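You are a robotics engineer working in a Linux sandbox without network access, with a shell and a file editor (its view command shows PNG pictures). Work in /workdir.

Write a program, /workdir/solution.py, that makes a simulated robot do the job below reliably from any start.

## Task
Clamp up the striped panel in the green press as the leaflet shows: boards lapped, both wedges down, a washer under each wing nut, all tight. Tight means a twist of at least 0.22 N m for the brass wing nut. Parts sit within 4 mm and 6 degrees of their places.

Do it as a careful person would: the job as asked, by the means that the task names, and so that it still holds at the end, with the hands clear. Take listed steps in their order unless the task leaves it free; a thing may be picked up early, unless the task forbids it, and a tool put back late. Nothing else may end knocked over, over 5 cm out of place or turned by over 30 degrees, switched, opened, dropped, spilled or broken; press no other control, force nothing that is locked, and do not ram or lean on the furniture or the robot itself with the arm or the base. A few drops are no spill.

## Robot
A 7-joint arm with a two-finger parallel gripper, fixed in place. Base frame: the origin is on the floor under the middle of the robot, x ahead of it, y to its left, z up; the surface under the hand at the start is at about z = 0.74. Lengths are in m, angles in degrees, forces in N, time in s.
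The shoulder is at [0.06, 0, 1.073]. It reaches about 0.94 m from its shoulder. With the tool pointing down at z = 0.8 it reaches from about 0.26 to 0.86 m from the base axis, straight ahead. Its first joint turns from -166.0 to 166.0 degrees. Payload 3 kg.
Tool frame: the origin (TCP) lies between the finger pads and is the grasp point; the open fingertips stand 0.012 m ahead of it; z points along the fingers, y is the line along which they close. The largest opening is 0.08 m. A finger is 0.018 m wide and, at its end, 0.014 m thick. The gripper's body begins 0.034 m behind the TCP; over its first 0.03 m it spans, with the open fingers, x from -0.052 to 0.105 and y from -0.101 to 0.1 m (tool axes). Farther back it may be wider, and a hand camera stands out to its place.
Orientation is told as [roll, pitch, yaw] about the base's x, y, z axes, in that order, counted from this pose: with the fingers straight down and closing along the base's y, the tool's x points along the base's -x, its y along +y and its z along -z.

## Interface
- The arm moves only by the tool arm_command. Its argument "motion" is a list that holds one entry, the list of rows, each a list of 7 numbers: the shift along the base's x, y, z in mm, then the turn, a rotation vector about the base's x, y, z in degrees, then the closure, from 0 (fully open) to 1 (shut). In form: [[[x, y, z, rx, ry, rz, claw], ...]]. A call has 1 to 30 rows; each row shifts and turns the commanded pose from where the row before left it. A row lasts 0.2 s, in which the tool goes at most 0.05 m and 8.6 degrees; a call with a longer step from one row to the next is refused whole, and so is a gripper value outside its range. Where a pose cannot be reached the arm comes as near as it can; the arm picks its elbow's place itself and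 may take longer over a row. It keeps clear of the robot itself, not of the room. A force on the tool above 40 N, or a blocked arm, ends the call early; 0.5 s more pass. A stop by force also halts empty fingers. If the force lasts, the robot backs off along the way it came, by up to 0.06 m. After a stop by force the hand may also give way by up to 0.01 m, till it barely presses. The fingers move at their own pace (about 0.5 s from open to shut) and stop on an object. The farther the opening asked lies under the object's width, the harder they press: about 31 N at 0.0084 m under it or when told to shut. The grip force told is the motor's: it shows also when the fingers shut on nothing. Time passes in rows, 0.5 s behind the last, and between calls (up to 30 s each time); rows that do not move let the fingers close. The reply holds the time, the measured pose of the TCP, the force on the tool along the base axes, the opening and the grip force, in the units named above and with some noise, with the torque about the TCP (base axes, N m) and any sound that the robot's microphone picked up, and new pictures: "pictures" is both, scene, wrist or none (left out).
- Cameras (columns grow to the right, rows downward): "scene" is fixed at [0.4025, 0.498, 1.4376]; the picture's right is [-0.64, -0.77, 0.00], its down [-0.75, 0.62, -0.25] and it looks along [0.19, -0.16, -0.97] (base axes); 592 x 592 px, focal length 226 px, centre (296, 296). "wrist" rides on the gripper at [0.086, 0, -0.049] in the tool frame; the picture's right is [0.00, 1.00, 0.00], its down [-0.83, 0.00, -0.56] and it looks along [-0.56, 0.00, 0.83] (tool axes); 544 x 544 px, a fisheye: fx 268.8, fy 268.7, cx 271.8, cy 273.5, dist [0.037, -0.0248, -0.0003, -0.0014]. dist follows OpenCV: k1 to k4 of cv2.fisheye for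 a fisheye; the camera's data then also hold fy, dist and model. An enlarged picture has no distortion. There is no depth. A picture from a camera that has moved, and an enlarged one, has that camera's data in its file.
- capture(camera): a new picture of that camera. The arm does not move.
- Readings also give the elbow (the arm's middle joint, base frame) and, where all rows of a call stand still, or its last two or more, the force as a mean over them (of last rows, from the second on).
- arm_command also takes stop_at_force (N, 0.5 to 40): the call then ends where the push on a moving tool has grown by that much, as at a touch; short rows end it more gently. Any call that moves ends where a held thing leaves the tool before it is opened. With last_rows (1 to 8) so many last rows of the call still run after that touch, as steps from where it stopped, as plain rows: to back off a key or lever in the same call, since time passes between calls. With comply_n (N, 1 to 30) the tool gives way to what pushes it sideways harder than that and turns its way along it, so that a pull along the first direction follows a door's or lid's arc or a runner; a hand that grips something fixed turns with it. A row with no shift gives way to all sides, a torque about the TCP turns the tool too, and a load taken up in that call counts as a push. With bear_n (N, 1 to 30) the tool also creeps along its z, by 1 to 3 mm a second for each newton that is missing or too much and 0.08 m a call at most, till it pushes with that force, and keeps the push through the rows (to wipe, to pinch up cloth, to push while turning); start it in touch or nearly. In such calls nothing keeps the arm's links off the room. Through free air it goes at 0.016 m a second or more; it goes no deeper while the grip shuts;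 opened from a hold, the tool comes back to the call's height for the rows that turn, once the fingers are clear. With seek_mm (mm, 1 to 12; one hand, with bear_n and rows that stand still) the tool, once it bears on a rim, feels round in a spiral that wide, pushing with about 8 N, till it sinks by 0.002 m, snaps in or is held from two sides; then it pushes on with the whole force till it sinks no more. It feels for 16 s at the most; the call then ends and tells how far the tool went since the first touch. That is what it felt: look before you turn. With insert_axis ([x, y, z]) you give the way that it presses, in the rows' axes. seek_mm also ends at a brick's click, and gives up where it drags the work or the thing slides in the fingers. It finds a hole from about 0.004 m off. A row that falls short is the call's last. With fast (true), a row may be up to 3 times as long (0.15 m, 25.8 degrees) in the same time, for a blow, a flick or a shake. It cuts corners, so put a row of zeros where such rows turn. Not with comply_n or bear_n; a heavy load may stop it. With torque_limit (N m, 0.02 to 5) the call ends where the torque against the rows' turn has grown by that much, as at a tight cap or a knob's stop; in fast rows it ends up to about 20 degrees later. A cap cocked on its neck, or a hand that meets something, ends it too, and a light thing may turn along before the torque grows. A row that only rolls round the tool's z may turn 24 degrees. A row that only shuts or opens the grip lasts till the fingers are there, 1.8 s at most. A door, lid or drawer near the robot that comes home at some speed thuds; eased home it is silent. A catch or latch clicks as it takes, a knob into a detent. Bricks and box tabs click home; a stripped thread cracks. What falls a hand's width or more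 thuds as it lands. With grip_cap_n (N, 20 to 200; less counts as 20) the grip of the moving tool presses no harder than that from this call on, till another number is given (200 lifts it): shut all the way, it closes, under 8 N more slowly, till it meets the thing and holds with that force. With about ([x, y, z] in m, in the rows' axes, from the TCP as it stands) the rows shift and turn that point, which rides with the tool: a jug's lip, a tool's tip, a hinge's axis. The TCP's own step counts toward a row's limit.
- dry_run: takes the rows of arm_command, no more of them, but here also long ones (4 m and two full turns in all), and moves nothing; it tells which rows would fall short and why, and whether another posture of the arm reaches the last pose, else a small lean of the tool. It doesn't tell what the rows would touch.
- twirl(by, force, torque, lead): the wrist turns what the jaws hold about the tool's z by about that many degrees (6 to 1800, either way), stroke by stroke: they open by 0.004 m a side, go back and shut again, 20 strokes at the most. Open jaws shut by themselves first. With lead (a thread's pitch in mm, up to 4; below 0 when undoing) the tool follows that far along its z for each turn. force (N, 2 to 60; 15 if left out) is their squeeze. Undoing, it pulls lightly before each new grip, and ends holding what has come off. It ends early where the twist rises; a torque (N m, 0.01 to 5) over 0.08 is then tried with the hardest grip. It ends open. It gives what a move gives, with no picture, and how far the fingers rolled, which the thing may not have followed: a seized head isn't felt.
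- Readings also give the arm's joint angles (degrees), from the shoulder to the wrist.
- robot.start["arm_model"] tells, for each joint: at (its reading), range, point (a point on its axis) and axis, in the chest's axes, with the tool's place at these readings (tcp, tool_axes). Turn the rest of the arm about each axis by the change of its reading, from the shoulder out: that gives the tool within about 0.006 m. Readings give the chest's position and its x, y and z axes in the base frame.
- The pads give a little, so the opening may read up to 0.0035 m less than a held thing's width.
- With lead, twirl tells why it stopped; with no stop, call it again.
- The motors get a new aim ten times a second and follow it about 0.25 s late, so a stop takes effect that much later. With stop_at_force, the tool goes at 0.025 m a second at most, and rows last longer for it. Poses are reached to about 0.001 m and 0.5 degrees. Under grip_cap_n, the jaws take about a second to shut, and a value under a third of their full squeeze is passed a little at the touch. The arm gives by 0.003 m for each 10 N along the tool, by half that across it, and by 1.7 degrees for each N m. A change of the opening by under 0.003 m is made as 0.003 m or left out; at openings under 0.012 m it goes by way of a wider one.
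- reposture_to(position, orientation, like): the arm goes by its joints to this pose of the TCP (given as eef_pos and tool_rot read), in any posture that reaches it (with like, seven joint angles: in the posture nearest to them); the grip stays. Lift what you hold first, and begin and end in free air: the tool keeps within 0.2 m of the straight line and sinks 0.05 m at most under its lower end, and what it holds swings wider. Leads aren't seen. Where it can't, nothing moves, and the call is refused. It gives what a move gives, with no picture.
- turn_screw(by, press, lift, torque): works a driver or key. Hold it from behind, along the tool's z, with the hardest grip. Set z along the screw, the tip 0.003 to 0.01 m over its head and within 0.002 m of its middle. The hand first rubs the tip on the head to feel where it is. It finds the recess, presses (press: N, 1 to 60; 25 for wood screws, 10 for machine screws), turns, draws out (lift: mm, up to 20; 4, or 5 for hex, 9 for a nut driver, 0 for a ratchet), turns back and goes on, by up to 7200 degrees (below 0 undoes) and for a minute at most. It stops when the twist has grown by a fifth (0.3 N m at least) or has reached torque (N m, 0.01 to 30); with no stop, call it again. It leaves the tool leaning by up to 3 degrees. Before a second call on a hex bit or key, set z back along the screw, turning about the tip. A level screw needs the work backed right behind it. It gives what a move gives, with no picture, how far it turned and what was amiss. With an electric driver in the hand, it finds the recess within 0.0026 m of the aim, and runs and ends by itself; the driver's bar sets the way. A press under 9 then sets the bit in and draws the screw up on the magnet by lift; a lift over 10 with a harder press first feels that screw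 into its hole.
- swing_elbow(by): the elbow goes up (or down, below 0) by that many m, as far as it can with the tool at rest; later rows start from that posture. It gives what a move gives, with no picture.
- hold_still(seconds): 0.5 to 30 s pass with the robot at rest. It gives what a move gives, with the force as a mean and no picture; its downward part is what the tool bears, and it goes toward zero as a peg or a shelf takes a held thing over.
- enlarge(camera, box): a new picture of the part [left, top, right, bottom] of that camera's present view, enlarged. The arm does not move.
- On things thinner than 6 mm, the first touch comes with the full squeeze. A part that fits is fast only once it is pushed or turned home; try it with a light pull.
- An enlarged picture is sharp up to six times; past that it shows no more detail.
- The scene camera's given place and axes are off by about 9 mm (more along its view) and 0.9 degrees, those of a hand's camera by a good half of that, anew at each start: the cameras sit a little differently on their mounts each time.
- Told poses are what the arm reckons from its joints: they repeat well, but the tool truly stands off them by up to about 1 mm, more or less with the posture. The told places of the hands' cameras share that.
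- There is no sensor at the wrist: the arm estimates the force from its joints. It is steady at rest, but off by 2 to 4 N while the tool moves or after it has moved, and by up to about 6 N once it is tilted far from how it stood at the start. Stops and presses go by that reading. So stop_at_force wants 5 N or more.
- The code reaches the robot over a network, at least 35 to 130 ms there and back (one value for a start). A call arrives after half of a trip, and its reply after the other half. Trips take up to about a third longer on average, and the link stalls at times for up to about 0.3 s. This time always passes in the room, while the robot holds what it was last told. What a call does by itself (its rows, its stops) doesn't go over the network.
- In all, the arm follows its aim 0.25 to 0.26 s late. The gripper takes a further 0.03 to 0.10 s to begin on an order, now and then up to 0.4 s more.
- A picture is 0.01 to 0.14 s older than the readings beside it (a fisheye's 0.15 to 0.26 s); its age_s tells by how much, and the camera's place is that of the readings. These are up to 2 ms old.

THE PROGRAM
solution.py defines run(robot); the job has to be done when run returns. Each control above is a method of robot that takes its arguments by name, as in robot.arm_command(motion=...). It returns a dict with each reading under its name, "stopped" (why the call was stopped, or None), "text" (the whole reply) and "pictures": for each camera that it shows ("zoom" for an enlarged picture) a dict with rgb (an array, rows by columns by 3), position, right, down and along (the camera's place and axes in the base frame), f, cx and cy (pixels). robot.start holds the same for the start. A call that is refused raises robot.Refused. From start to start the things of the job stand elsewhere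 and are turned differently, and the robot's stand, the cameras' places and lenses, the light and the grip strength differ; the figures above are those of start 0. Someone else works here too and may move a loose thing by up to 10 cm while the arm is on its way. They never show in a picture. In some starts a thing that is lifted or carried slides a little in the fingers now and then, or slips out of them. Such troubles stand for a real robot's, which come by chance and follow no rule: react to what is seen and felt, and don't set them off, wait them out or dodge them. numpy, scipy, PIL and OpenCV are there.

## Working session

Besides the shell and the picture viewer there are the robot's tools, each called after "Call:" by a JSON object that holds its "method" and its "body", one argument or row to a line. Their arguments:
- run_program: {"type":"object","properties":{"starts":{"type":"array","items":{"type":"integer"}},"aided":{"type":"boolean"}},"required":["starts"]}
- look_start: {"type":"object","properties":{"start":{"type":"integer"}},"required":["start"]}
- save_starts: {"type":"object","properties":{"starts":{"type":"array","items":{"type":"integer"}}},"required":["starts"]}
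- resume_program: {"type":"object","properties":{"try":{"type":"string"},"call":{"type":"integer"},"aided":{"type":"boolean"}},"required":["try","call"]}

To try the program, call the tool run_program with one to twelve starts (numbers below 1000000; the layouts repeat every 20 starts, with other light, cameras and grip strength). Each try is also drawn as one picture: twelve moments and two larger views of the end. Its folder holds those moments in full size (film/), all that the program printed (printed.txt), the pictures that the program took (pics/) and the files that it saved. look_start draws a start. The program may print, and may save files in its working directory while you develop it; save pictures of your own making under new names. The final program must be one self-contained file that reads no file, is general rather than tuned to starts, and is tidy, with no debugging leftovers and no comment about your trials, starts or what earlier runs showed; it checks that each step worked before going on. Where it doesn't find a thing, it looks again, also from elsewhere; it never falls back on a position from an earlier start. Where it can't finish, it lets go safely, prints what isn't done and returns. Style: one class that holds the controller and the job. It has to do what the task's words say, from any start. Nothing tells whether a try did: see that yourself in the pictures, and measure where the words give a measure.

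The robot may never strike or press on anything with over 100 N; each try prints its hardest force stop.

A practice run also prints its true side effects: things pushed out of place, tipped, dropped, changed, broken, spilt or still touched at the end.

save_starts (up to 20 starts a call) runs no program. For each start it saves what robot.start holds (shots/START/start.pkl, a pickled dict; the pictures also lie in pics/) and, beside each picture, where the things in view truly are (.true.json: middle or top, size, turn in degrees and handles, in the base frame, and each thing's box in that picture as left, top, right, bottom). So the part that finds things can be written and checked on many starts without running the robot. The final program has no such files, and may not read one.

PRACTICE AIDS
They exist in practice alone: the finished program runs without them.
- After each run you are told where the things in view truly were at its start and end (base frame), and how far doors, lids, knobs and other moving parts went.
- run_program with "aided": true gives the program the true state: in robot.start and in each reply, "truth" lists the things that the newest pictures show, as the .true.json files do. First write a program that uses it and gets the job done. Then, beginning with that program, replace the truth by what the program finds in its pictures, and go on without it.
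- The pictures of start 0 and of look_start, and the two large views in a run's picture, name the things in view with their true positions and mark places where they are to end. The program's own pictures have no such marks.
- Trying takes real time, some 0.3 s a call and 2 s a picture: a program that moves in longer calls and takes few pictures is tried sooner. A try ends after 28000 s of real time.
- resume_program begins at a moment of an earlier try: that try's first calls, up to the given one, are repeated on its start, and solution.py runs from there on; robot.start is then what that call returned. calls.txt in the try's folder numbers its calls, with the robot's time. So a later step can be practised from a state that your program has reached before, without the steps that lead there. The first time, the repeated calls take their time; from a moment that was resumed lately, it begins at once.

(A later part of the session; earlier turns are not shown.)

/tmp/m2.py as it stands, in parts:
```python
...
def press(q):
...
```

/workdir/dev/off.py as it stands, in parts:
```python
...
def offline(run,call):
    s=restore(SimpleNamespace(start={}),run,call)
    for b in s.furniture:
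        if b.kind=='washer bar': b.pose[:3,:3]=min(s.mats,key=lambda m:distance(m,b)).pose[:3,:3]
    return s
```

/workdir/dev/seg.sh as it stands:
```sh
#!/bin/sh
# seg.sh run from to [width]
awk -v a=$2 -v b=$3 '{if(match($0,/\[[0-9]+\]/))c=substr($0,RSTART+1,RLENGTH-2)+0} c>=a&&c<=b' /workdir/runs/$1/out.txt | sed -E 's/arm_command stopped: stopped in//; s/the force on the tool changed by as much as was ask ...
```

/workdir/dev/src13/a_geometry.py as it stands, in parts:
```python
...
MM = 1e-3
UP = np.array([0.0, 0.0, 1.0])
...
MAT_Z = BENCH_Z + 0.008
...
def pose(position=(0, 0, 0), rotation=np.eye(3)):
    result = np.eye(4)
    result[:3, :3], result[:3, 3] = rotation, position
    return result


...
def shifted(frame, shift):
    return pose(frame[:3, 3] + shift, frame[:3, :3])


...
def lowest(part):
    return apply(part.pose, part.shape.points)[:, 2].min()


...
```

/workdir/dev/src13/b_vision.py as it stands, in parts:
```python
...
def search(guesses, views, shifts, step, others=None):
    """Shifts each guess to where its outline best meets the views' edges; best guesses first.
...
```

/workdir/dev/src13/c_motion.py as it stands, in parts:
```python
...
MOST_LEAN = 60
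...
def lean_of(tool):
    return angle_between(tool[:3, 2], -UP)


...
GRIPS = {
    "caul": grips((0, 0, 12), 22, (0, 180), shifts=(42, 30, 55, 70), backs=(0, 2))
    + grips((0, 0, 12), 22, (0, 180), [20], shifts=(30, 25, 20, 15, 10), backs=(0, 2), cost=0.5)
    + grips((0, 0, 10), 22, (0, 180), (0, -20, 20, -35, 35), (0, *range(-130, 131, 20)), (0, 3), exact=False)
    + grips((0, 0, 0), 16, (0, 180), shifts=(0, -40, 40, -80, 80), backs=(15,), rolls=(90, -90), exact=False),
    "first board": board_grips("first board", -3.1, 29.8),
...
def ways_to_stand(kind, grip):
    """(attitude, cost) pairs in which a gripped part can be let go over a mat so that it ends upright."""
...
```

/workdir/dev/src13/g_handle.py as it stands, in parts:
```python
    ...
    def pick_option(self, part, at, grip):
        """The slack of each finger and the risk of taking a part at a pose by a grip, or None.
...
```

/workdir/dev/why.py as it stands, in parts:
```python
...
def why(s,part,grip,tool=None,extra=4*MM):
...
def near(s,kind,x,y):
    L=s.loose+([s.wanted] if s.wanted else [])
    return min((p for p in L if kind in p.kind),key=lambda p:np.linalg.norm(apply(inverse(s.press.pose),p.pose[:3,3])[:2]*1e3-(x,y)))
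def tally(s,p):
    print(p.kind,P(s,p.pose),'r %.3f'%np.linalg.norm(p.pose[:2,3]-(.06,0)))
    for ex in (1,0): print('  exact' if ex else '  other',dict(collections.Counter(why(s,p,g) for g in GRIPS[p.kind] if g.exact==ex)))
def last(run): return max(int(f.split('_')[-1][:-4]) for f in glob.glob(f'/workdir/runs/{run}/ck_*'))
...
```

```bash
cd /workdir && cat dev/off.py; cat > /tmp/c2.py <<'E'
import sys; sys.argv=sys.argv[:1]
exec(open('/workdir/dev/plans.py').read())
s=offline('050_start166',last('050_start166'))
p=near(s,'nut',303,52); tally(s,p); print(lowest(p)-MAT_Z, s.press.pose[2,3])
right=[g for g in GRIPS['nut'] if lean_of(p.pose@g.pose)<=MOST_LEAN and ways_to_stand('nut',g)]
for dz in (0,.3,.6,1,1.5):
    q=shifted(p.pose,UP*dz*MM)
    ok=[(round(lean_of(q@g.pose)),round(g.cost,1),np.round(s.pick_option(p,q,g),3).tolist()) for g in right if s.pick_option(p,q,g)]
    print(dz,len(right),ok)
print(collections.Counter(why(s,p,g) for g in right))
E
python3 /tmp/c2.py | cut -c1-400
```

```text
# offline: exec this, then s=offline(run,call)
import glob,sys,time
exec(compile(''.join(open(f).read() for f in sorted(glob.glob('/workdir/src/[a-y]_*.py')))+open('/workdir/dev/hook.py').read(),'all','exec'))
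def offline(run,call):
    s=restore(SimpleNamespace(start={}),run,call)
    for b in s.furniture:
        if b.kind=='washer bar': b.pose[:3,:3]=min(s.mats,key=lambda m:distance(m,b)).pose[:3,:3]
    return s
nut [304.09  52.25  -0.54] [123.5   0.7  -3.7] r 0.495
  exact {'lean': 12}
  other {'lean': 2068, 'finger/mat': 410, 'finger/bench': 192, 'reach2': 47, 'ok': 52, 'reach': 16, 'body/bench': 5, 'body/mat': 4}
-0.0004884640567164311 0.7592220320609848
0 284 []
0.3 284 []
0.6 284 []
1 284 []
1.5 284 []
Counter({'finger/mat': 147, 'finger/bench': 123, 'reach2': 5, 'body/bench': 4, 'body/mat': 3, 'reach': 2})
```

```bash
cd /workdir && sh dev/seg.sh 050_start171 650 800 170; echo ...; sh dev/seg.sh 050_start171 801 1700 130 | grep -v REJECTED | grep -v "press moved"
```

```text
 [652] in hand [-0.52 -0.1 0.31] [-0.09 -0.07 0. ] sup [0.51 0.52 0.52 0.52 0.53 0.52] open 21.1 
 [660] insert [-132.01 55.74 60.13] [-179.8 0.2 -89.9] [-0.3 -0.9 0.8] Tz -0.04 open 21.1
 press moved [-0.01 -0.34] sup 0.86
 [663] placed washer [-132.33 55.1 48.32] [-0.1 0.1 105. ] sup 0.61 
== call 663 t=1039 cpu=90 real=1713 washer
 plan washer [416.86 73.12 -1.6 ] [0.2 0.3 79.9] grip [0. 0. 10.8] [180. 0. 165.] slack 5.0 drop 2.5 risk 1.1 cost 1.6 to [-132. -56. 48.4] [0. 0. 105.]
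 [666] again [0.42 -0.26 -0.15] rot 0.2 sup 0.92
 [668] row 9: touch [0.567, -0.1213, 0.7685] [-0.3, -2.0, 0.9] [0.18, 0.16, -0.18] 0.0343
A try with the washer failed: the fingers did not get round the washer.
 press moved [0.11 0.32] sup 0.83
[693] washer25 washer [416.85 72.27 -1.88] [0.1 0.1 80.8] sup 0.94 
 plan washer [416.85 72.27 -1.88] [0.1 0.1 80.8] grip [0. 0. 10.8] [180. 0. -15.] slack 5.0 drop 2.5 risk 1.3 cost 1.8 to [-132. -56. 48.4] [0. 0. -75.]
 [697] again [-0.84 -0.63 0.01] rot 0.3 sup 0.87
 press moved [0.01 0.09] sup 0.69
 press moved [-0.08 0.2 ] sup 0.64
 [709] in hand [-0.27 -0.06 0.17] [-0. -0.02 0. ] sup [0.74 0.77 0.77 0.75 0.77 0.77] open 21.1 SLID
 [712] row 1: the held thing left the tool; the commanded pose is [0.3586, 0.4037, 0.8396] [1.0, -1.4, 0.8] [0.19, 0.15, 0.09] 0.0
 [717] row 3: touch [0.3583, 0.4036, 0.8339] [-1.2, -1.7, 2.3] [0.12, -0.06, -0.03] 0.0
 press moved [-0.01 -0.18] sup 0.71
 press moved [0.04 0.3 ] sup 0.68
A try with the washer failed: the washer has slipped out of the fingers.
 press moved [-0.37 -0.16] sup 0.76
[733] washer26 washer [-131.46 -56.35 48.11] [-0.1 -0.4 -75.4] sup 0.71 REJECTED
[739] strays washer 4
[745] washer27 washer [-131.54 -56.49 48.07] [-0.1 0.3 82.3] sup 0.71 REJECTED
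[751] washer28 washer [-157.3 -47.12 -9.07] [-85.1 -3.4 -90.3] sup 0.16 REJECTED
[757] washer29 washer [-101.42 -25.22 -1.3 ] [-0.1 0. 81.5] sup 0.00 REJECTED
...
[837] strays washer 3
[861] strays washer 3
[885] strays washer 4
[962] strays washer 4
[986] strays washer 4
[1010] strays washer 4
[1034] strays washer 4
[1040] washer57 washer [-620.48 -90.5 -3.81] [33.4 3.8 -96. ] sup 0.55 
 plan washer [-620.48 -90.5 -3.81] [33.4 3.8 -96. ] none
 plan washer [-620.48 -90.5 -3.81] [33.4 3.8 -96. ] none
 push washer [-620.48 -90.5 -3.81] [33.4 3.8 -96. ] none
 sweep washer [-620.48 -90.5 -3.81] [33.4 3.8 -96. ] none
A try with the washer failed: there is no way to take the washer.
[1067] strays washer 4
[1149] strays washer 3
[1173] strays washer 3
[1197] strays washer 4
[1280] strays washer 4
[1304] strays washer 4
[1328] strays washer 4
[1352] strays washer 4
[1358] washer87 washer [-623.29 -88.93 -5.6 ] [-33.3 -3.5 84.4] sup 0.55 
 plan washer [-623.29 -88.93 -5.6 ] [-33.3 -3.5 84.4] none
 plan washer [-623.29 -88.93 -5.6 ] [-33.3 -3.5 84.4] none
 push washer [-623.29 -88.93 -5.6 ] [-33.3 -3.5 84.4] none
 sweep washer [-623.29 -88.93 -5.6 ] [-33.3 -3.5 84.4] none
A try with the washer failed: there is no way to take the washer.
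[1385] strays washer 4
[1461] strays washer 4
[1485] strays washer 3
[1509] strays washer 4
[1585] strays washer 4
[1609] strays washer 4
[1633] strays washer 4
[1657] strays washer 3
A try with the washer failed: no washer was found.
Stopped because every try with the washer failed. Not done: the washers, the wing nuts.
== call 1678 t=2624 cpu=269 real=3758 end
```

```bash
cd /workdir && sh dev/seg.sh 050_start179 1160 1260 190
```

```text
 [1162] again [0.26 0.1 0.04] rot 0.3 sup 0.86
 press moved [0.07 -0.04] sup 0.94
 press moved [0.13 0.38] sup 0.95
 [1175] in hand [-1.24 -0.05 0.03] [0.05 0.5 0.14] sup [0.75 0.75 0.75 0.74 0.75 0.74] open 17.3 
 [1183] row 5: touch [0.3501, 0.2907, 0.8329] [1.3, -0.3, -8.5] [-0.04, 0.04, 0.36] 0.0173
 [1183] insert [-131.56 -55.33 73.43] [179.7 0.6 82.7] [1.3 -0.3 -8.5] Tz 0.36 open 17.3
 [1186] nut gap 9.08 yaw off -23 sup 0.29 0.28 off [-6.96 6.93] tool off [-1.54 0.34]
A try with the nut failed: a nut is not seen on its stud.
 press moved [-0.59 -0.81] sup 0.73
[1197] nut32 nut [-144.55 -58.51 57.05] [117.6 3.5 107.2] sup 0.07 REJECTED
[1203] strays nut 16
[1209] nut33 nut [-146.84 5.47 9.22] [89.8 20.3 79.5] sup 0.66 
 plan nut [-146.84 5.47 9.22] [89.8 20.3 79.5] none
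 plan nut [-146.84 5.47 9.22] [89.8 20.3 79.5] none
 push nut [-146.84 5.47 9.22] [89.8 20.3 79.5] none
 sweep nut [-146.84 5.47 9.22] [89.8 20.3 79.5] none
A try with the nut failed: there is no way to take the nut.
 press moved [-0.11 -0.04] sup 0.78
[1220] nut34 nut [-135.81 11.87 -8.75] [117.5 -0.7 10. ] sup 0.71 REJECTED
[1226] strays nut 16
[1232] nut35 nut [-146.66 5.67 9.68] [-90.1 -20.4 -100.5] sup 0.67 
 plan nut [-146.66 5.67 9.68] [-90.1 -20.4 -100.5] none
 plan nut [-146.66 5.67 9.68] [-90.1 -20.4 -100.5] none
 push nut [-146.66 5.67 9.68] [-90.1 -20.4 -100.5] none
 sweep nut [-146.66 5.67 9.68] [-90.1 -20.4 -100.5] none
A try with the nut failed: there is no way to take the nut.
 press moved [0.25 -0.15] sup 0.81
[1243] nut36 nut [-136.68 12.3 -9.23] [118. -4.7 7.6] sup 0.79 REJECTED
[1249] strays nut 20
[1255] nut37 nut [-146.89 5.73 9.55] [-90. -20.3 -100.6] sup 0.66 
 plan nut [-146.89 5.73 9.55] [-90. -20.3 -100.6] none
 plan nut [-146.89 5.73 9.55] [-90. -20.3 -100.6] none
 push nut [-146.89 5.73 9.55] [-90. -20.3 -100.6] none
 sweep nut [-146.89 5.73 9.55] [-90. -20.3 -100.6] none
A try with the nut failed: there is no way to take the nut.
Stopped because every try with the nut failed. Not done: the wing nuts.
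== call 1258 t=1945 cpu=240 real=3895 end
```

```bash
cd /workdir && cat dev/show.py; python3 dev/show.py 050_start179 4 '#1172-1209'
```

```text
exec(open('/workdir/dev/lib.py').read())
# show.py run cols sel...   sel = tag prefix, or #call, or #a-b
ims=[]
def want(v):
    for a in sys.argv[3:]:
        if a[0]=='#':
            lo,_,hi=a[1:].partition('-')
            if int(lo)<=v.call<=int(hi or lo): return True
        elif v.tag==a or (a[-1]=='*' and v.tag.startswith(a[:-1])): return True
D=loadlog(sys.argv[1],want)
for v in D['views']:
    if want(v):
        parts=v.parts+[thing(n['kind'],n['pose']) for n in D['notes'] if n['tag']==v.tag]
        im=v.rgb[...,::-1].copy()
        for p in parts: overlay(v,[p],parts,(0,255,255) if p.kind=='press' else (255,0,255),im)
        ims.append(label(im,f'{v.tag} {v.call}'))
c=int(sys.argv[2]); sheet(ims,c,sz=None if c<=3 else 1800//c)
```

View /tmp/a.png

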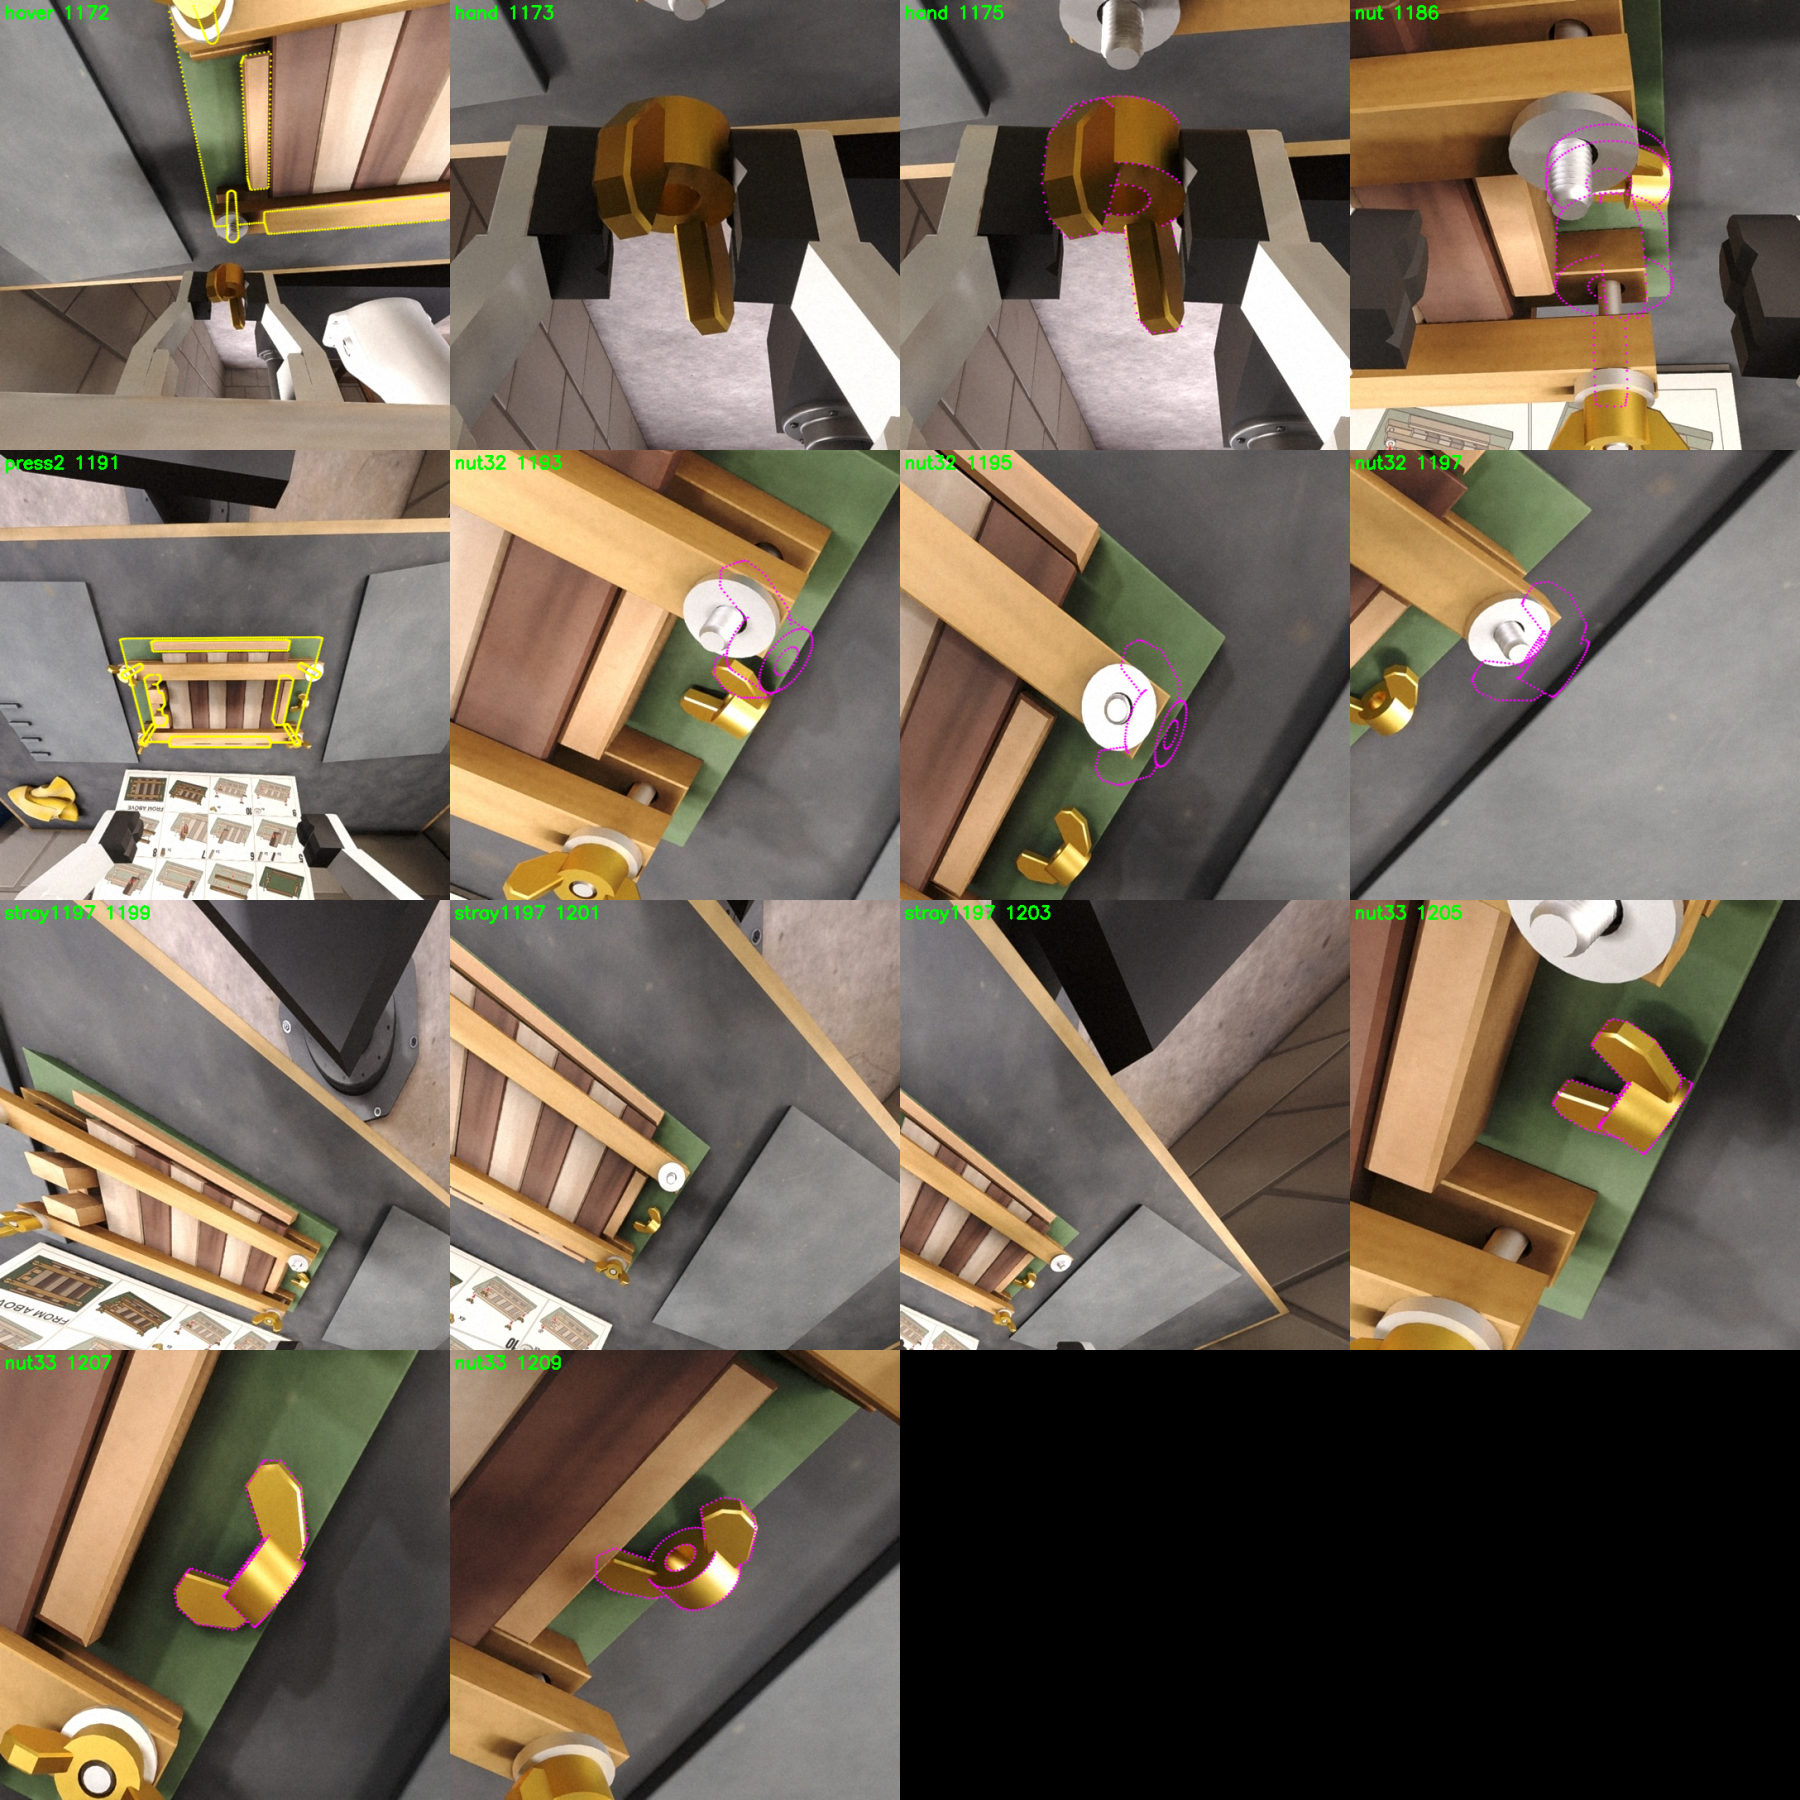

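```bash
cd /workdir && cat dev/nuts.py | head -30; cat > /tmp/ni.py <<'E'
import re,glob,sys,numpy as np
R=[]
for r in sorted(sum((glob.glob(f'/workdir/runs/{g}_*') for g in sys.argv[1:]),[])):
    L=open(r+'/out.txt').read().splitlines(); ih=None
    for i,l in enumerate(L):
        if 'in hand' in l: ih=l
        if '] insert' in l:
            nx=[m for m in L[i+1:i+4] if 'nut gap' in m]
            if not nx: continue
            f=lambda s:[float(x) for x in re.findall(r'-?\d+\.\d*',s)]
            a=f(l); h=f(ih); g=f(nx[0]); g2=[f(m)[0] for m in L[i+1:i+9] if 'nut gap' in m][:4]
            R.append((r[-12:],re.search(r'\[(\d+)\]',l)[1],a[2],a[8],a[9],a[10],g[0],g[1],np.hypot(a[6],a[7]),h[0],h[2],h[4],'stop' if 'stopped' in L[i-1] else '',g2))
for x in R:
    if x[6]>7.3 or x[2]>73.3 or x[7]<.5 or abs(x[4])>.25: print(*[('%.2f'%v if isinstance(v,float) else v) for v in x])
A=np.array([x[2:12] for x in R],float); print(len(A)); np.set_printoptions(precision=2,suppress=True,linewidth=150)
print('z Fz Tz open gap sup Fxy ihx ihz pitch'); print(np.percentile(A,[0,5,25,50,75,95,100],axis=0))
E
python3 /tmp/ni.py 037 039 043 050; grep -n -E "^118[0-7]" runs/050_start179/calls.txt | cut -c1-260; ls runs/050_start179/film
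```

```text
import sys; A=sys.argv[1:]; sys.argv=sys.argv[:1]
exec(open('/workdir/dev/why.py').read())
import re
def cases(run,calls=None):
    L={}
    for l in open(f'/workdir/runs/{run}/out.txt'):
        m=re.match(r'\s*\[(\d+)\] nut gap (\S+) yaw off (\S+) sup (\S+) (\S+) off \[\s*(\S+)\s+(\S+)\s*\]',l)
        if m: L[int(m[1])]=list(map(float,m.groups()[1:]))
    for v in loadviews(run,lambda v:v.call in L and (calls is None or v.call in calls) and len(v.parts)>=2):
        a,w=v.parts[-2:]; d=L[v.call]
        nut=thing('nut',shifted(a.pose,np.r_[-v.tool[:2,:2]@d[4:6]*MM,0])); yield v,nut,w.pose[2,3],d
037_start103 714 73.32 -0.90 -0.05 18.10 6.09 0.68 1.12 0.37 0.44 -0.38 stop [6.09, 2.96, 0.64, -0.16]
037_start103 797 73.75 0.00 0.08 16.90 6.69 0.71 0.57 0.44 0.20 0.38 stop [6.69, 5.95, 2.84, 0.1]
037_start103 917 73.42 -0.80 0.03 16.90 6.04 0.73 0.92 -0.54 0.38 -0.09 stop [6.04, 2.79, 0.33, 0.25]
037_start104 886 73.31 2.90 0.04 17.20 6.26 0.81 2.16 -0.16 -0.20 -0.50 stop [6.26, 5.64, 2.54, -0.0]
037_start104 1047 74.07 4.90 0.00 18.20 6.94 0.71 1.80 0.60 0.24 -0.11 stop [6.94, 6.41, 5.85, 2.72]
037_start104 1153 73.87 4.50 0.02 17.20 6.69 0.75 1.79 0.11 0.20 0.23 stop [6.69, 6.03, 2.83, 0.14]
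037_start105 777 73.71 0.20 -0.09 16.90 6.23 0.74 1.86 -0.32 0.18 0.30 stop [6.23, 5.66, 2.46, 0.23]
037_start105 861 73.66 -5.50 -0.18 16.90 6.56 0.78 1.52 -0.28 0.35 0.15 stop [6.56, 5.86, 2.76, 0.17]
037_start105 940 73.83 -1.40 -0.17 16.90 6.68 0.69 1.06 0.46 -0.04 0.29 stop [6.68, 5.96, 2.99, -0.08]
037_start105 1026 75.87 0.50 -0.14 16.60 6.35 0.74 1.87 0.12 0.70 0.50 stop [6.35, 5.71, 2.48, -0.1]
037_start108 632 73.97 -0.70 -0.04 17.00 6.58 0.63 0.61 0.21 0.60 -0.13 stop [6.58, 5.96, 2.78, 0.48]
037_start108 717 73.49 3.60 0.04 17.00 6.28 0.78 1.04 -0.47 0.06 -0.17 stop [6.28, 5.7, 2.46, 0.44]
037_start108 950 73.04 1.60 -0.28 17.00 6.76 0.70 2.24 -1.12 -0.27 0.14 stop [6.76, 6.23, 5.65, 2.31]
037_start112 773 74.04 -0.10 0.29 16.90 6.38 0.80 1.68 0.35 0.64 0.02 stop [6.38, 5.85, 2.76, 0.19]
037_start112 871 73.52 0.50 0.22 16.90 6.86 0.69 0.45 0.66 -0.03 -0.24 stop [6.86, 6.36, 5.66, 2.53]
037_start114 857 73.49 1.60 -0.07 17.10 6.94 0.74 1.30 -0.60 0.48 0.18 stop [6.94, 6.27, 5.67, 2.51]
037_start115 831 73.68 -0.10 0.00 18.20 6.19 0.73 3.61 0.06 0.38 0.30 stop [6.19, 5.68, 2.42, 0.45]
037_start115 1018 73.87 0.10 0.11 17.20 6.94 0.63 3.26 0.03 0.26 0.42 stop [6.94, 6.35, 5.89, 2.66]
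037_start115 1146 73.48 0.40 0.07 17.20 6.76 0.69 3.69 0.39 0.01 0.72 stop [6.76, 6.11, 5.45, 2.25]
037_start116 771 73.27 -1.70 0.28 18.10 5.82 0.59 1.65 -0.30 0.42 0.10 stop [5.82, 2.74, 0.36]
037_start116 905 72.95 -3.10 0.32 16.80 5.55 0.72 1.35 -0.14 0.24 1.24 stop [5.55, 2.3, 0.84, 0.14]
037_start116 1058 71.97 0.30 0.26 16.80 6.71 0.51 2.12 0.49 -0.87 0.30 stop [6.71, 6.23, 5.6, 2.28]
037_start116 1187 72.35 -1.60 0.31 16.80 6.54 0.65 0.94 -1.11 -0.68 0.59  [6.54]
037_start117 885 74.88 -1.00 0.13 16.80 6.45 0.56 1.25 0.69 -0.77 -0.11 stop [6.45, 5.87, 2.92, -0.37]
039_start120 651 73.92 0.20 0.06 17.90 6.11 0.65 3.11 -0.01 0.33 0.14 stop [6.11, 5.6, 2.58, 0.08]
039_start120 732 73.73 1.20 0.00 16.60 6.00 0.73 0.95 0.28 0.40 -0.08 stop [6.0, 2.9, 0.16]
039_start120 898 75.11 0.60 0.07 16.60 6.59 0.64 1.84 -0.22 0.24 0.35 stop [6.59, 5.98, 2.83, -0.03]
039_start121 887 74.15 2.40 -0.07 17.00 7.28 0.76 1.91 -0.05 0.37 0.07 stop [7.28, 6.62, 5.85, 2.67]
039_start121 993 73.92 2.70 -0.16 17.00 6.77 0.74 1.17 0.29 0.53 0.31 stop [6.77, 6.31, 5.7, 2.6]
039_start122 756 73.38 0.60 -0.04 17.20 5.95 0.68 1.61 -0.35 0.48 -0.63 stop [5.95, 2.44, 0.79, -0.04]
039_start122 864 73.35 0.70 -0.01 17.20 7.03 0.48 1.43 -1.56 -0.16 -0.28 stop [7.03, 6.14, 5.77, 2.45]
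039_start127 677 73.40 1.90 0.12 17.90 6.03 0.62 0.36 0.62 0.21 0.29 stop [6.03, 2.91, 0.11]
039_start127 836 73.81 0.00 0.02 16.80 6.76 0.59 2.00 0.63 0.59 -0.28 stop [6.76, 6.14, 5.55, 2.24]
039_start129 662 73.47 0.60 0.00 18.20 6.70 0.75 1.32 0.39 -0.24 0.32 stop [6.7, 5.92, 2.82, -0.14]
039_start129 746 73.46 0.00 0.12 18.20 5.90 0.69 2.31 -0.79 0.10 -0.16 stop [5.9, 2.84, 1.06, -0.35]
039_start129 836 73.42 1.10 -0.05 17.00 6.95 0.68 2.20 0.71 -0.30 -0.18 stop [6.95, 6.39, 5.93, 2.54]
039_start129 947 73.80 -1.40 0.02 17.00 6.44 0.76 2.00 -0.46 0.14 0.10 stop [6.44, 5.87, 2.63, 0.23]
039_start131 662 73.56 0.00 0.03 18.10 6.09 0.56 3.20 -0.26 0.38 -0.02 stop [6.09, 2.88, 0.29]
039_start133 713 73.68 0.80 0.01 18.00 6.20 0.58 1.61 0.16 0.22 0.74 stop [6.2, 5.77, 2.48, -0.09]
039_start133 935 73.39 1.50 0.17 16.80 6.70 0.65 0.95 0.58 -0.18 -0.01 stop [6.7, 6.12, 5.47, 2.31]
039_start136 837 74.06 -1.60 0.09 18.10 6.65 0.71 1.57 1.51 -0.18 0.73 stop [6.65, 5.75, 2.53, 0.37]
039_start137 701 74.26 -0.20 0.19 16.70 5.50 0.73 2.20 0.24 1.17 0.71 stop [5.5, 2.3, 1.01, 0.01]
039_start137 803 73.41 1.80 0.03 17.00 6.42 0.64 2.75 -0.14 -0.02 0.55 stop [6.42, 5.8, 2.6, 0.08]
039_start138 767 74.99 -0.20 -0.03 16.70 6.53 0.76 0.67 -0.15 1.49 0.29 stop [6.53, 5.78, 2.78, 0.16]
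039_start138 849 75.81 1.80 0.20 16.70 6.08 0.73 2.06 0.49 -0.06 -0.16 stop [6.08, 3.22, -0.06, 0.34]
039_start139 754 73.38 3.90 -0.12 17.10 6.27 0.75 1.39 -0.34 0.11 -0.02 stop [6.27, 5.64, 2.51, 0.02]
039_start139 1130 73.76 3.40 0.06 17.10 6.37 0.72 0.85 0.47 0.19 0.48 stop [6.37, 5.8, 2.59, 0.13]
043_start141 965 73.83 1.30 0.19 17.20 6.31 0.72 2.06 -0.01 0.39 0.74 stop [6.31, 5.93, 2.53, 0.18]
043_start142 671 73.73 1.50 0.11 16.80 6.84 0.81 0.41 -0.80 0.25 0.35 stop [6.84, 6.17, 5.52, 2.33]
043_start142 787 73.41 0.80 -0.01 16.80 6.53 0.81 1.77 -0.52 -0.17 -0.07 stop [6.53, 5.85, 2.77, 0.13]
043_start142 869 73.97 1.60 -0.01 16.80 7.06 0.79 1.24 -0.85 0.02 0.12 stop [7.06, 6.52, 5.88, 2.72]
043_start142 1014 73.74 1.70 0.09 16.80 7.14 0.76 0.51 0.92 0.07 0.25 stop [7.14, 6.47, 5.94, 2.72]
043_start143 628 72.88 3.70 0.26 17.00 6.40 0.82 1.20 0.19 -0.31 -0.17 stop [6.4, 5.86, 2.64, 0.22]
043_start143 709 74.85 3.60 0.05 17.90 6.60 0.72 1.84 -0.56 0.95 0.16 stop [6.6, 5.97, 2.87, -0.54]
043_start143 793 73.34 3.10 0.13 17.00 6.75 0.81 0.81 -0.47 -0.37 0.57 stop [6.75, 5.46, 2.31, 0.24]
043_start144 810 73.41 -0.70 0.06 16.90 6.09 0.72 2.15 -0.80 0.66 -0.42 stop [6.09, 2.71, 0.22]
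043_start144 1019 73.40 0.30 -0.10 16.90 6.61 0.73 0.63 -0.91 0.63 0.72 stop [6.61, 5.98, 3.0, -0.19]
043_start145 803 73.13 -2.60 0.07 16.80 -0.49 0.41 2.79 -0.31 -0.18 -0.63 stop [-0.49, -1.27, 8.7]
043_start146 911 73.65 1.90 -0.16 18.10 6.53 0.75 0.71 0.18 0.11 0.00 stop [6.53, 5.93, 2.7, 0.23]
043_start146 992 76.24 2.70 -0.06 16.80 6.73 0.80 2.02 -0.10 2.84 -0.21 stop [6.73, 6.01, 2.83, -0.09]
043_start146 1076 77.27 2.40 -0.10 16.80 6.75 0.79 1.88 -0.83 3.60 0.42 stop [6.75, 6.19, 5.44, 2.45]
043_start148 686 73.52 2.10 0.29 17.00 6.53 0.78 0.92 -0.06 -0.03 -0.43 stop [6.53, 5.98, 2.77, 0.41]
043_start148 767 73.43 2.30 0.14 17.00 6.20 0.78 0.81 0.23 0.14 -0.32 stop [6.2, 5.74, 2.54, 0.22]
043_start149 712 73.79 1.30 0.11 18.10 5.85 0.76 0.67 0.87 0.30 0.44 stop [5.85, 2.88, 0.63, -0.08]
043_start149 891 77.05 2.30 0.19 16.60 6.62 0.81 0.81 -0.20 3.52 -0.13 stop [6.62, 5.99, 2.88, 0.33]
043_start149 981 73.98 2.00 0.21 17.00 6.72 0.74 1.10 -0.30 0.12 -0.03 stop [6.72, 6.13, 5.48, 2.24]
043_start150 842 73.44 -0.10 -0.03 17.00 6.97 0.74 0.72 -0.20 0.60 0.05 stop [6.97, 6.26, 5.78, 2.6]
043_start150 940 73.48 0.90 -0.01 17.00 6.54 0.83 0.64 -1.40 0.45 -1.28 stop [6.54, 6.67, 6.75, 6.15]
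043_start152 765 73.53 0.90 0.04 17.00 6.37 0.81 0.89 -0.67 0.07 0.07 stop [6.37, 5.77, 2.52, 0.27]
043_start152 869 74.17 1.40 -0.05 17.00 6.98 0.77 0.32 0.17 0.31 0.12 stop [6.98, 6.5, 5.86, 2.79]
043_start156 731 73.98 1.10 0.19 18.00 6.23 0.66 1.66 0.08 0.46 -0.08 stop [6.23, 5.68, 2.44, -0.05]
043_start156 852 73.65 -2.00 0.14 16.80 6.61 0.79 1.28 -0.79 0.40 0.22 stop [6.61, 6.0, 2.63, 0.38]
043_start156 976 73.58 0.20 0.10 16.80 6.78 0.75 1.52 0.42 -0.14 0.05 stop [6.78, 6.22, 5.47, 2.28]
043_start157 796 73.86 -1.50 0.07 17.20 6.30 0.80 1.89 -0.65 0.46 0.21 stop [6.3, 5.84, 2.78, 0.18]
043_start157 881 73.59 1.70 0.09 17.20 7.03 0.80 1.20 -0.37 0.14 0.51 stop [7.03, 6.34, 5.73, 2.67]
043_start157 1065 73.62 1.70 0.28 17.20 6.72 0.74 0.41 -0.96 0.11 0.42 stop [6.72, 5.99, 2.85, 0.3]
050_start165 704 74.00 1.80 0.19 17.00 6.36 0.81 2.62 0.71 0.47 -0.14 stop [6.36, 5.79, 2.68, 0.24]
050_start165 787 74.17 0.20 0.11 17.00 6.30 0.80 1.20 -0.24 0.56 0.11 stop [6.3, 5.55, 2.44, 0.62]
050_start165 879 75.04 2.20 0.17 16.60 7.04 0.79 1.79 -0.06 1.23 0.27 stop [7.04, 6.41, 5.78, 2.69]
050_start165 973 74.02 2.00 0.14 17.00 6.65 0.75 1.28 -0.19 0.45 0.02 stop [6.65, 5.96, 2.88, 0.22]
050_start166 673 73.99 -0.60 0.08 17.20 6.63 0.76 1.00 -0.16 0.97 0.31 stop [6.63, 6.02, 2.71, 0.37]
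050_start166 754 74.86 -0.90 0.25 18.10 6.44 0.76 1.84 -0.16 0.90 -0.12 stop [6.44, 5.96, 2.83, -0.12]
050_start166 833 73.50 0.30 0.21 17.20 7.07 0.74 2.92 0.02 0.04 -0.40 stop [7.07, 6.48, 5.78, 2.62]
050_start167 718 73.52 0.40 -0.01 18.00 5.72 0.67 2.06 -0.15 0.01 0.27 stop [5.72, 2.68, 0.08]
050_start167 868 73.40 1.90 -0.04 18.00 6.92 0.74 1.87 0.99 -0.32 1.37 stop [6.92, 6.95, 7.08, 6.63]
050_start167 972 73.45 0.50 0.01 17.20 6.66 0.70 2.04 -0.12 0.40 0.74 stop [6.66, 5.99, 2.83, -0.08]
050_start170 780 73.82 0.50 0.17 17.00 5.50 0.76 1.97 0.56 0.99 0.15 stop [5.5, 2.47, 0.31]
050_start170 849 73.64 2.00 0.18 17.00 6.64 0.75 0.63 0.85 0.37 0.05 stop [6.64, 5.91, 2.8, 0.2]
050_start170 930 73.66 1.50 0.19 17.00 5.96 0.72 1.58 -0.43 0.77 -0.09 stop [5.96, 2.82, 0.74, -0.35]
050_start173 767 73.39 2.30 -0.04 18.30 6.42 0.66 0.61 0.51 -0.27 -0.22 stop [6.42, 6.02, 2.64, 0.32]
050_start173 852 73.82 2.90 -0.04 17.20 6.11 0.77 0.10 -0.61 0.76 0.11 stop [6.11, 5.54, 2.34, -0.05]
050_start173 987 74.03 2.30 -0.07 17.20 6.75 0.74 0.78 -0.73 0.46 0.02 stop [6.75, 6.17, 5.55, 2.25]
050_start174 1011 73.31 2.70 0.02 16.80 5.94 0.82 2.11 -0.52 -0.27 -0.25 stop [5.94, 2.8, 0.88, 0.18]
050_start174 1102 74.34 3.20 0.17 16.80 6.72 0.78 0.41 0.67 0.44 -0.32 stop [6.72, 6.18, 5.6, 2.49]
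050_start174 1215 73.42 3.50 0.01 16.80 6.94 0.75 2.34 -0.26 0.04 0.73 stop [6.94, 6.23, 5.58, 2.45]
050_start175 617 73.35 2.20 -0.13 18.10 6.23 0.76 1.36 0.05 0.02 0.25 stop [6.23, 5.56, 2.52, 0.23]
050_start175 783 74.01 0.90 -0.11 16.90 7.17 0.76 3.94 0.37 -0.23 0.35 stop [7.17, 6.6, 5.88, 2.77]
050_start175 866 73.85 3.90 0.06 16.90 6.98 0.73 3.44 0.88 -0.44 -0.05 stop [6.98, 6.27, 5.68, 2.51]
050_start176 670 73.28 1.40 0.38 18.00 6.33 0.65 2.15 0.87 0.14 0.21 stop [6.33, 5.54, 2.32, 0.18]
050_start176 768 73.81 -2.50 0.32 16.90 5.57 0.78 3.05 1.37 0.27 0.75 stop [5.57, 2.58, 0.25]
050_start176 844 73.77 -0.30 0.37 16.90 6.76 0.75 2.56 0.35 0.36 0.29 stop [6.76, 6.21, 5.63, 2.53]
050_start176 985 73.70 1.60 0.30 16.90 6.29 0.70 1.53 -0.35 0.35 -0.07 stop [6.29, 5.72, 2.59, 0.01]
050_start178 719 73.66 -2.60 0.10 18.00 6.04 0.69 1.55 -0.76 0.84 -0.39 stop [6.04, 2.9, -0.04]
050_start178 797 74.13 2.50 -0.03 16.90 6.53 0.77 2.80 0.27 0.27 -0.24  [6.53, 5.95, 2.74, 0.3]
050_start178 880 73.88 1.90 -0.10 16.90 6.47 0.75 2.12 -0.00 0.24 0.14  [6.47, 5.87, 2.68, 0.04]
050_start179 987 73.95 -0.60 0.27 17.30 6.13 0.79 2.53 0.43 0.41 -0.51 stop [6.13, 5.53, 2.44, 0.24]
050_start179 1070 74.06 0.60 0.24 17.30 6.90 0.77 2.91 -0.01 0.55 0.18 stop [6.9, 6.21, 5.62, 2.41]
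050_start179 1183 73.43 -8.50 0.36 17.30 9.08 0.29 1.33 -1.24 0.03 0.50 stop [9.08]
166
z Fz Tz open gap sup Fxy ihx ihz pitch
[[71.97 -8.5  -0.28 16.6  -0.49  0.29  0.1  -1.56 -1.35 -1.28]
 [72.8  -2.6  -0.13 16.73  5.82  0.58  0.41 -0.89 -0.58 -0.51]
 [73.13 -0.1  -0.02 16.9   6.17  0.69  0.96 -0.33 -0.19 -0.14]
 [73.42  1.05  0.07 17.    6.49  0.74  1.58 -0.06  0.08  0.1 ]
 [73.82  2.08  0.15 17.88  6.71  0.76  2.19  0.39  0.38  0.38]
 [74.88  3.58  0.29 18.2   7.02  0.81  3.49  0.87  0.94  0.83]
 [77.27  5.3   0.38 18.4   9.08  0.83  5.78  1.51  3.6   1.39]]
1180:1180 1748.7 s arm_command
1181:1181 1749.5 s arm_command
1182:1182 1750.5 s arm_command
1183:1183 1752.1 s arm_command
1184:1184 1754.4 s arm_command
1185:1185 1755.6 s arm_command
1186:1186 1755.6 s enlarge
1187:1187 1757.3 s arm_command
00_0s.png
01_50s.png
02_110s.png
03_194s.png
04_299s.png
05_465s.png
06_713s.png
07_879s.png
08_1082s.png
09_1334s.png
10_1647s.png
11_1945s.png
```

```bash
cd /workdir && sh dev/seg.sh 050_start174 200 235 175 | grep -v "press moved"; echo; sh dev/seg.sh 050_start174 590 690 175 | grep -v "press moved"
```

```text
 [203] in hand [-5.32 -0.01 0.8 ] [-0. 13.96 -0.11] sup [0.52 0.67 0.04 0.37 0.08 0.4 ] open 21.3 SLID
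 [205] row 9: touch [0.5256, 0.1608, 0.8204] [1.7, -0.8, 1.4] [-0.15, 0.36, 0.22] 0.0213
 [213] in hand [-12.5 0.04 7.18] [0.06 28.45 0.14] sup [0.01 0.01 0.09 0.24 0.13 0.06] open 21.3 SLID
 [218] in hand [-12.54 -0.03 7.09] [0.04 28.37 0.2 ] sup [0.29 0.29 0.29 0.24 0.24 0.11] open 21.3 
A try with the caul failed: the caul has slid too far in the fingers.

 [597] row 6: touch [0.5245, 0.1679, 0.828] [2.4, -0.5, 3.7] [0.09, 0.31, 0.16] 0.0213
 [605] in hand [-0.05 -0.17 -0.26] [-0.02 8.83 0.02] sup [0.02 0.49 0.59 0.59 0.2 0.03] open 21.3 SLID
 [610] in hand [-0.01 -0.15 -0.44] [-0.02 8.47 0.02] sup [0.57 0.6 0.59 0.59 0.57 0.07] open 21.3 SLID
 [618] row 3: touch [0.5245, 0.1668, 0.8399] [1.8, -2.4, 2.6] [0.11, 0.46, 0.1] 0.0213
 [626] in hand [-0.38 -0.12 -0.66] [-0.01 8.7 0.01] sup [0.57 0.57 0.57 0.13 0.55 0.61] open 21.3 
 [634] row 6: touch [0.5243, 0.165, 0.8285] [1.7, -0.1, 3.2] [-0.43, 0.42, 0.11] 0.0213
 [642] in hand [0.48 -0.12 -0.85] [0. 16.17 0.25] sup [0. 0.5 0.6 0.1 0.61 0. ] open 21.3 SLID
 [647] in hand [0.76 -0.14 -0.84] [-0. 16.18 0.25] sup [0.55 0.56 0.56 0.57 0. 0.58] open 21.3 
 [655] row 3: touch [0.5263, 0.1658, 0.8397] [0.5, -1.0, 5.0] [-0.33, 0.42, 0.03] 0.0213
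A try with the caul failed: the caul did not go in.
 [662] in hand [0.88 -0.08 -1.34] [-0.01 13.74 0.09] sup [0.23 0.29 0.06 0. 0.28 0.04] open 21.3 SLID
[671] caul24 caul [353.63 -12.72 -3.31] [0.2 0. 89.9] sup 0.64 
 plan caul [200.27 -6.44 -3.43] [0.3 0.1 89.9] none
 plan caul [353.86 -13.78 -3.31] [0.2 0. 89.8] grip [-42. 0. 12.] [180. 0. 180.] slack 3.2 drop 0.0 risk 0.0 cost 0.8 to [0. 56. 38.3] [0. 0. 180.]
 [679] again [0.24 0.07 0.13] rot 0.2 sup 0.69
```

```bash
cd /workdir && sh dev/seg.sh 050_start174 180 204 175 | grep -v "press moved"; echo; sh dev/seg.sh 050_start174 219 275 175 | grep -v "press moved"; echo; sh dev/seg.sh 050_start174 545 597 175 | grep -v "press moved"; python3 dev/show.py 050_start174 4 '#560-610'
```

```text
 [182] in hand [0.44 -0.05 0.29] [0.01 -0.45 -0.22] sup [0.71 0.71 0.58 0.58 0.59 0.55] open 21.3 
 [190] row 8: touch [0.5249, 0.1654, 0.8188] [1.9, -0.9, 2.1] [-0.15, 0.42, 0.01] 0.0213
 [198] in hand [-5.38 -0.15 1.75] [-0. 14.84 0.06] sup [0. 0.05 0.49 0.28 0.43 0.15] open 21.3 SLID
 [203] in hand [-5.32 -0.01 0.8 ] [-0. 13.96 -0.11] sup [0.52 0.67 0.04 0.37 0.08 0.4 ] open 21.3 SLID

[240] caul22 caul [294.29 -15.79 -3.9 ] [0.1 0.2 90.2] sup 0.59 
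 plan caul [344.37 -6.63 -3.39] [0.1 0.1 90. ] grip [-42. 0. 12.] [180. 0. 180.] slack 5.0 drop 15.5 risk 0.0 cost 3.9 to [0. 56. 8.3] [0. 0. 180.]
 [248] again [0.31 -0.09 0.14] rot 0.3 sup 0.93
 [260] in hand [-1.11 0.04 0. ] [0. -0.62 0.06] sup [0.85 0.86 0.86 0.79 0.88 0.78] open 21.3 SLID
 [268] insert [42.79 55.82 35.96] [179.9 -0.4 -0.1] [2.7 -0.5 -1.1] Tz 0.28 open 21.3
 [271] placed caul [0.06 55.17 8.67] [-0.1 0.2 -180. ] sup 0.91 
== call 271 t=418 cpu=48 real=625 caul
 plan caul [247.83 -6.35 -3.47] [0.1 0.1 90. ] grip [-42. 0. 12.] [180. 0. 180.] slack 5.0 drop 15.5 risk 0.0 cost 3.9 to [0. -56. 8.3] [0. 0. 180.]
 [274] again [0.48 0.06 0.17] rot 0.4 sup 0.92

 [545] again [-0.53 -0.15 0.17] rot 0.3 sup 0.65
 [557] in hand [2.82 -0.12 0.65] [-0.02 0.2 0.09] sup [0.63 0.63 0.66 0.58 0.68 0.63] open 21.3 SLID
 [565] row 4: touch [0.5245, 0.1677, 0.8408] [-0.2, -0.9, 6.2] [-0.24, 0.18, -0.01] 0.0213
 [573] in hand [2.74 -0.14 0.37] [-0.02 0.58 0.11] sup [0.67 0.67 0.66 0.67 0.66 0.13] open 21.3 
 [581] row 3: touch [0.5246, 0.1683, 0.8408] [0.5, -1.1, 2.2] [-0.14, 0.23, -0.02] 0.0213
 [589] in hand [2.67 -0.14 0.13] [-0.02 0.91 0.06] sup [0.68 0.68 0.69 0.67 0.66 0.67] open 21.3 
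 [597] row 6: touch [0.5245, 0.1679, 0.828] [2.4, -0.5, 3.7] [0.09, 0.31, 0.16] 0.0213
```

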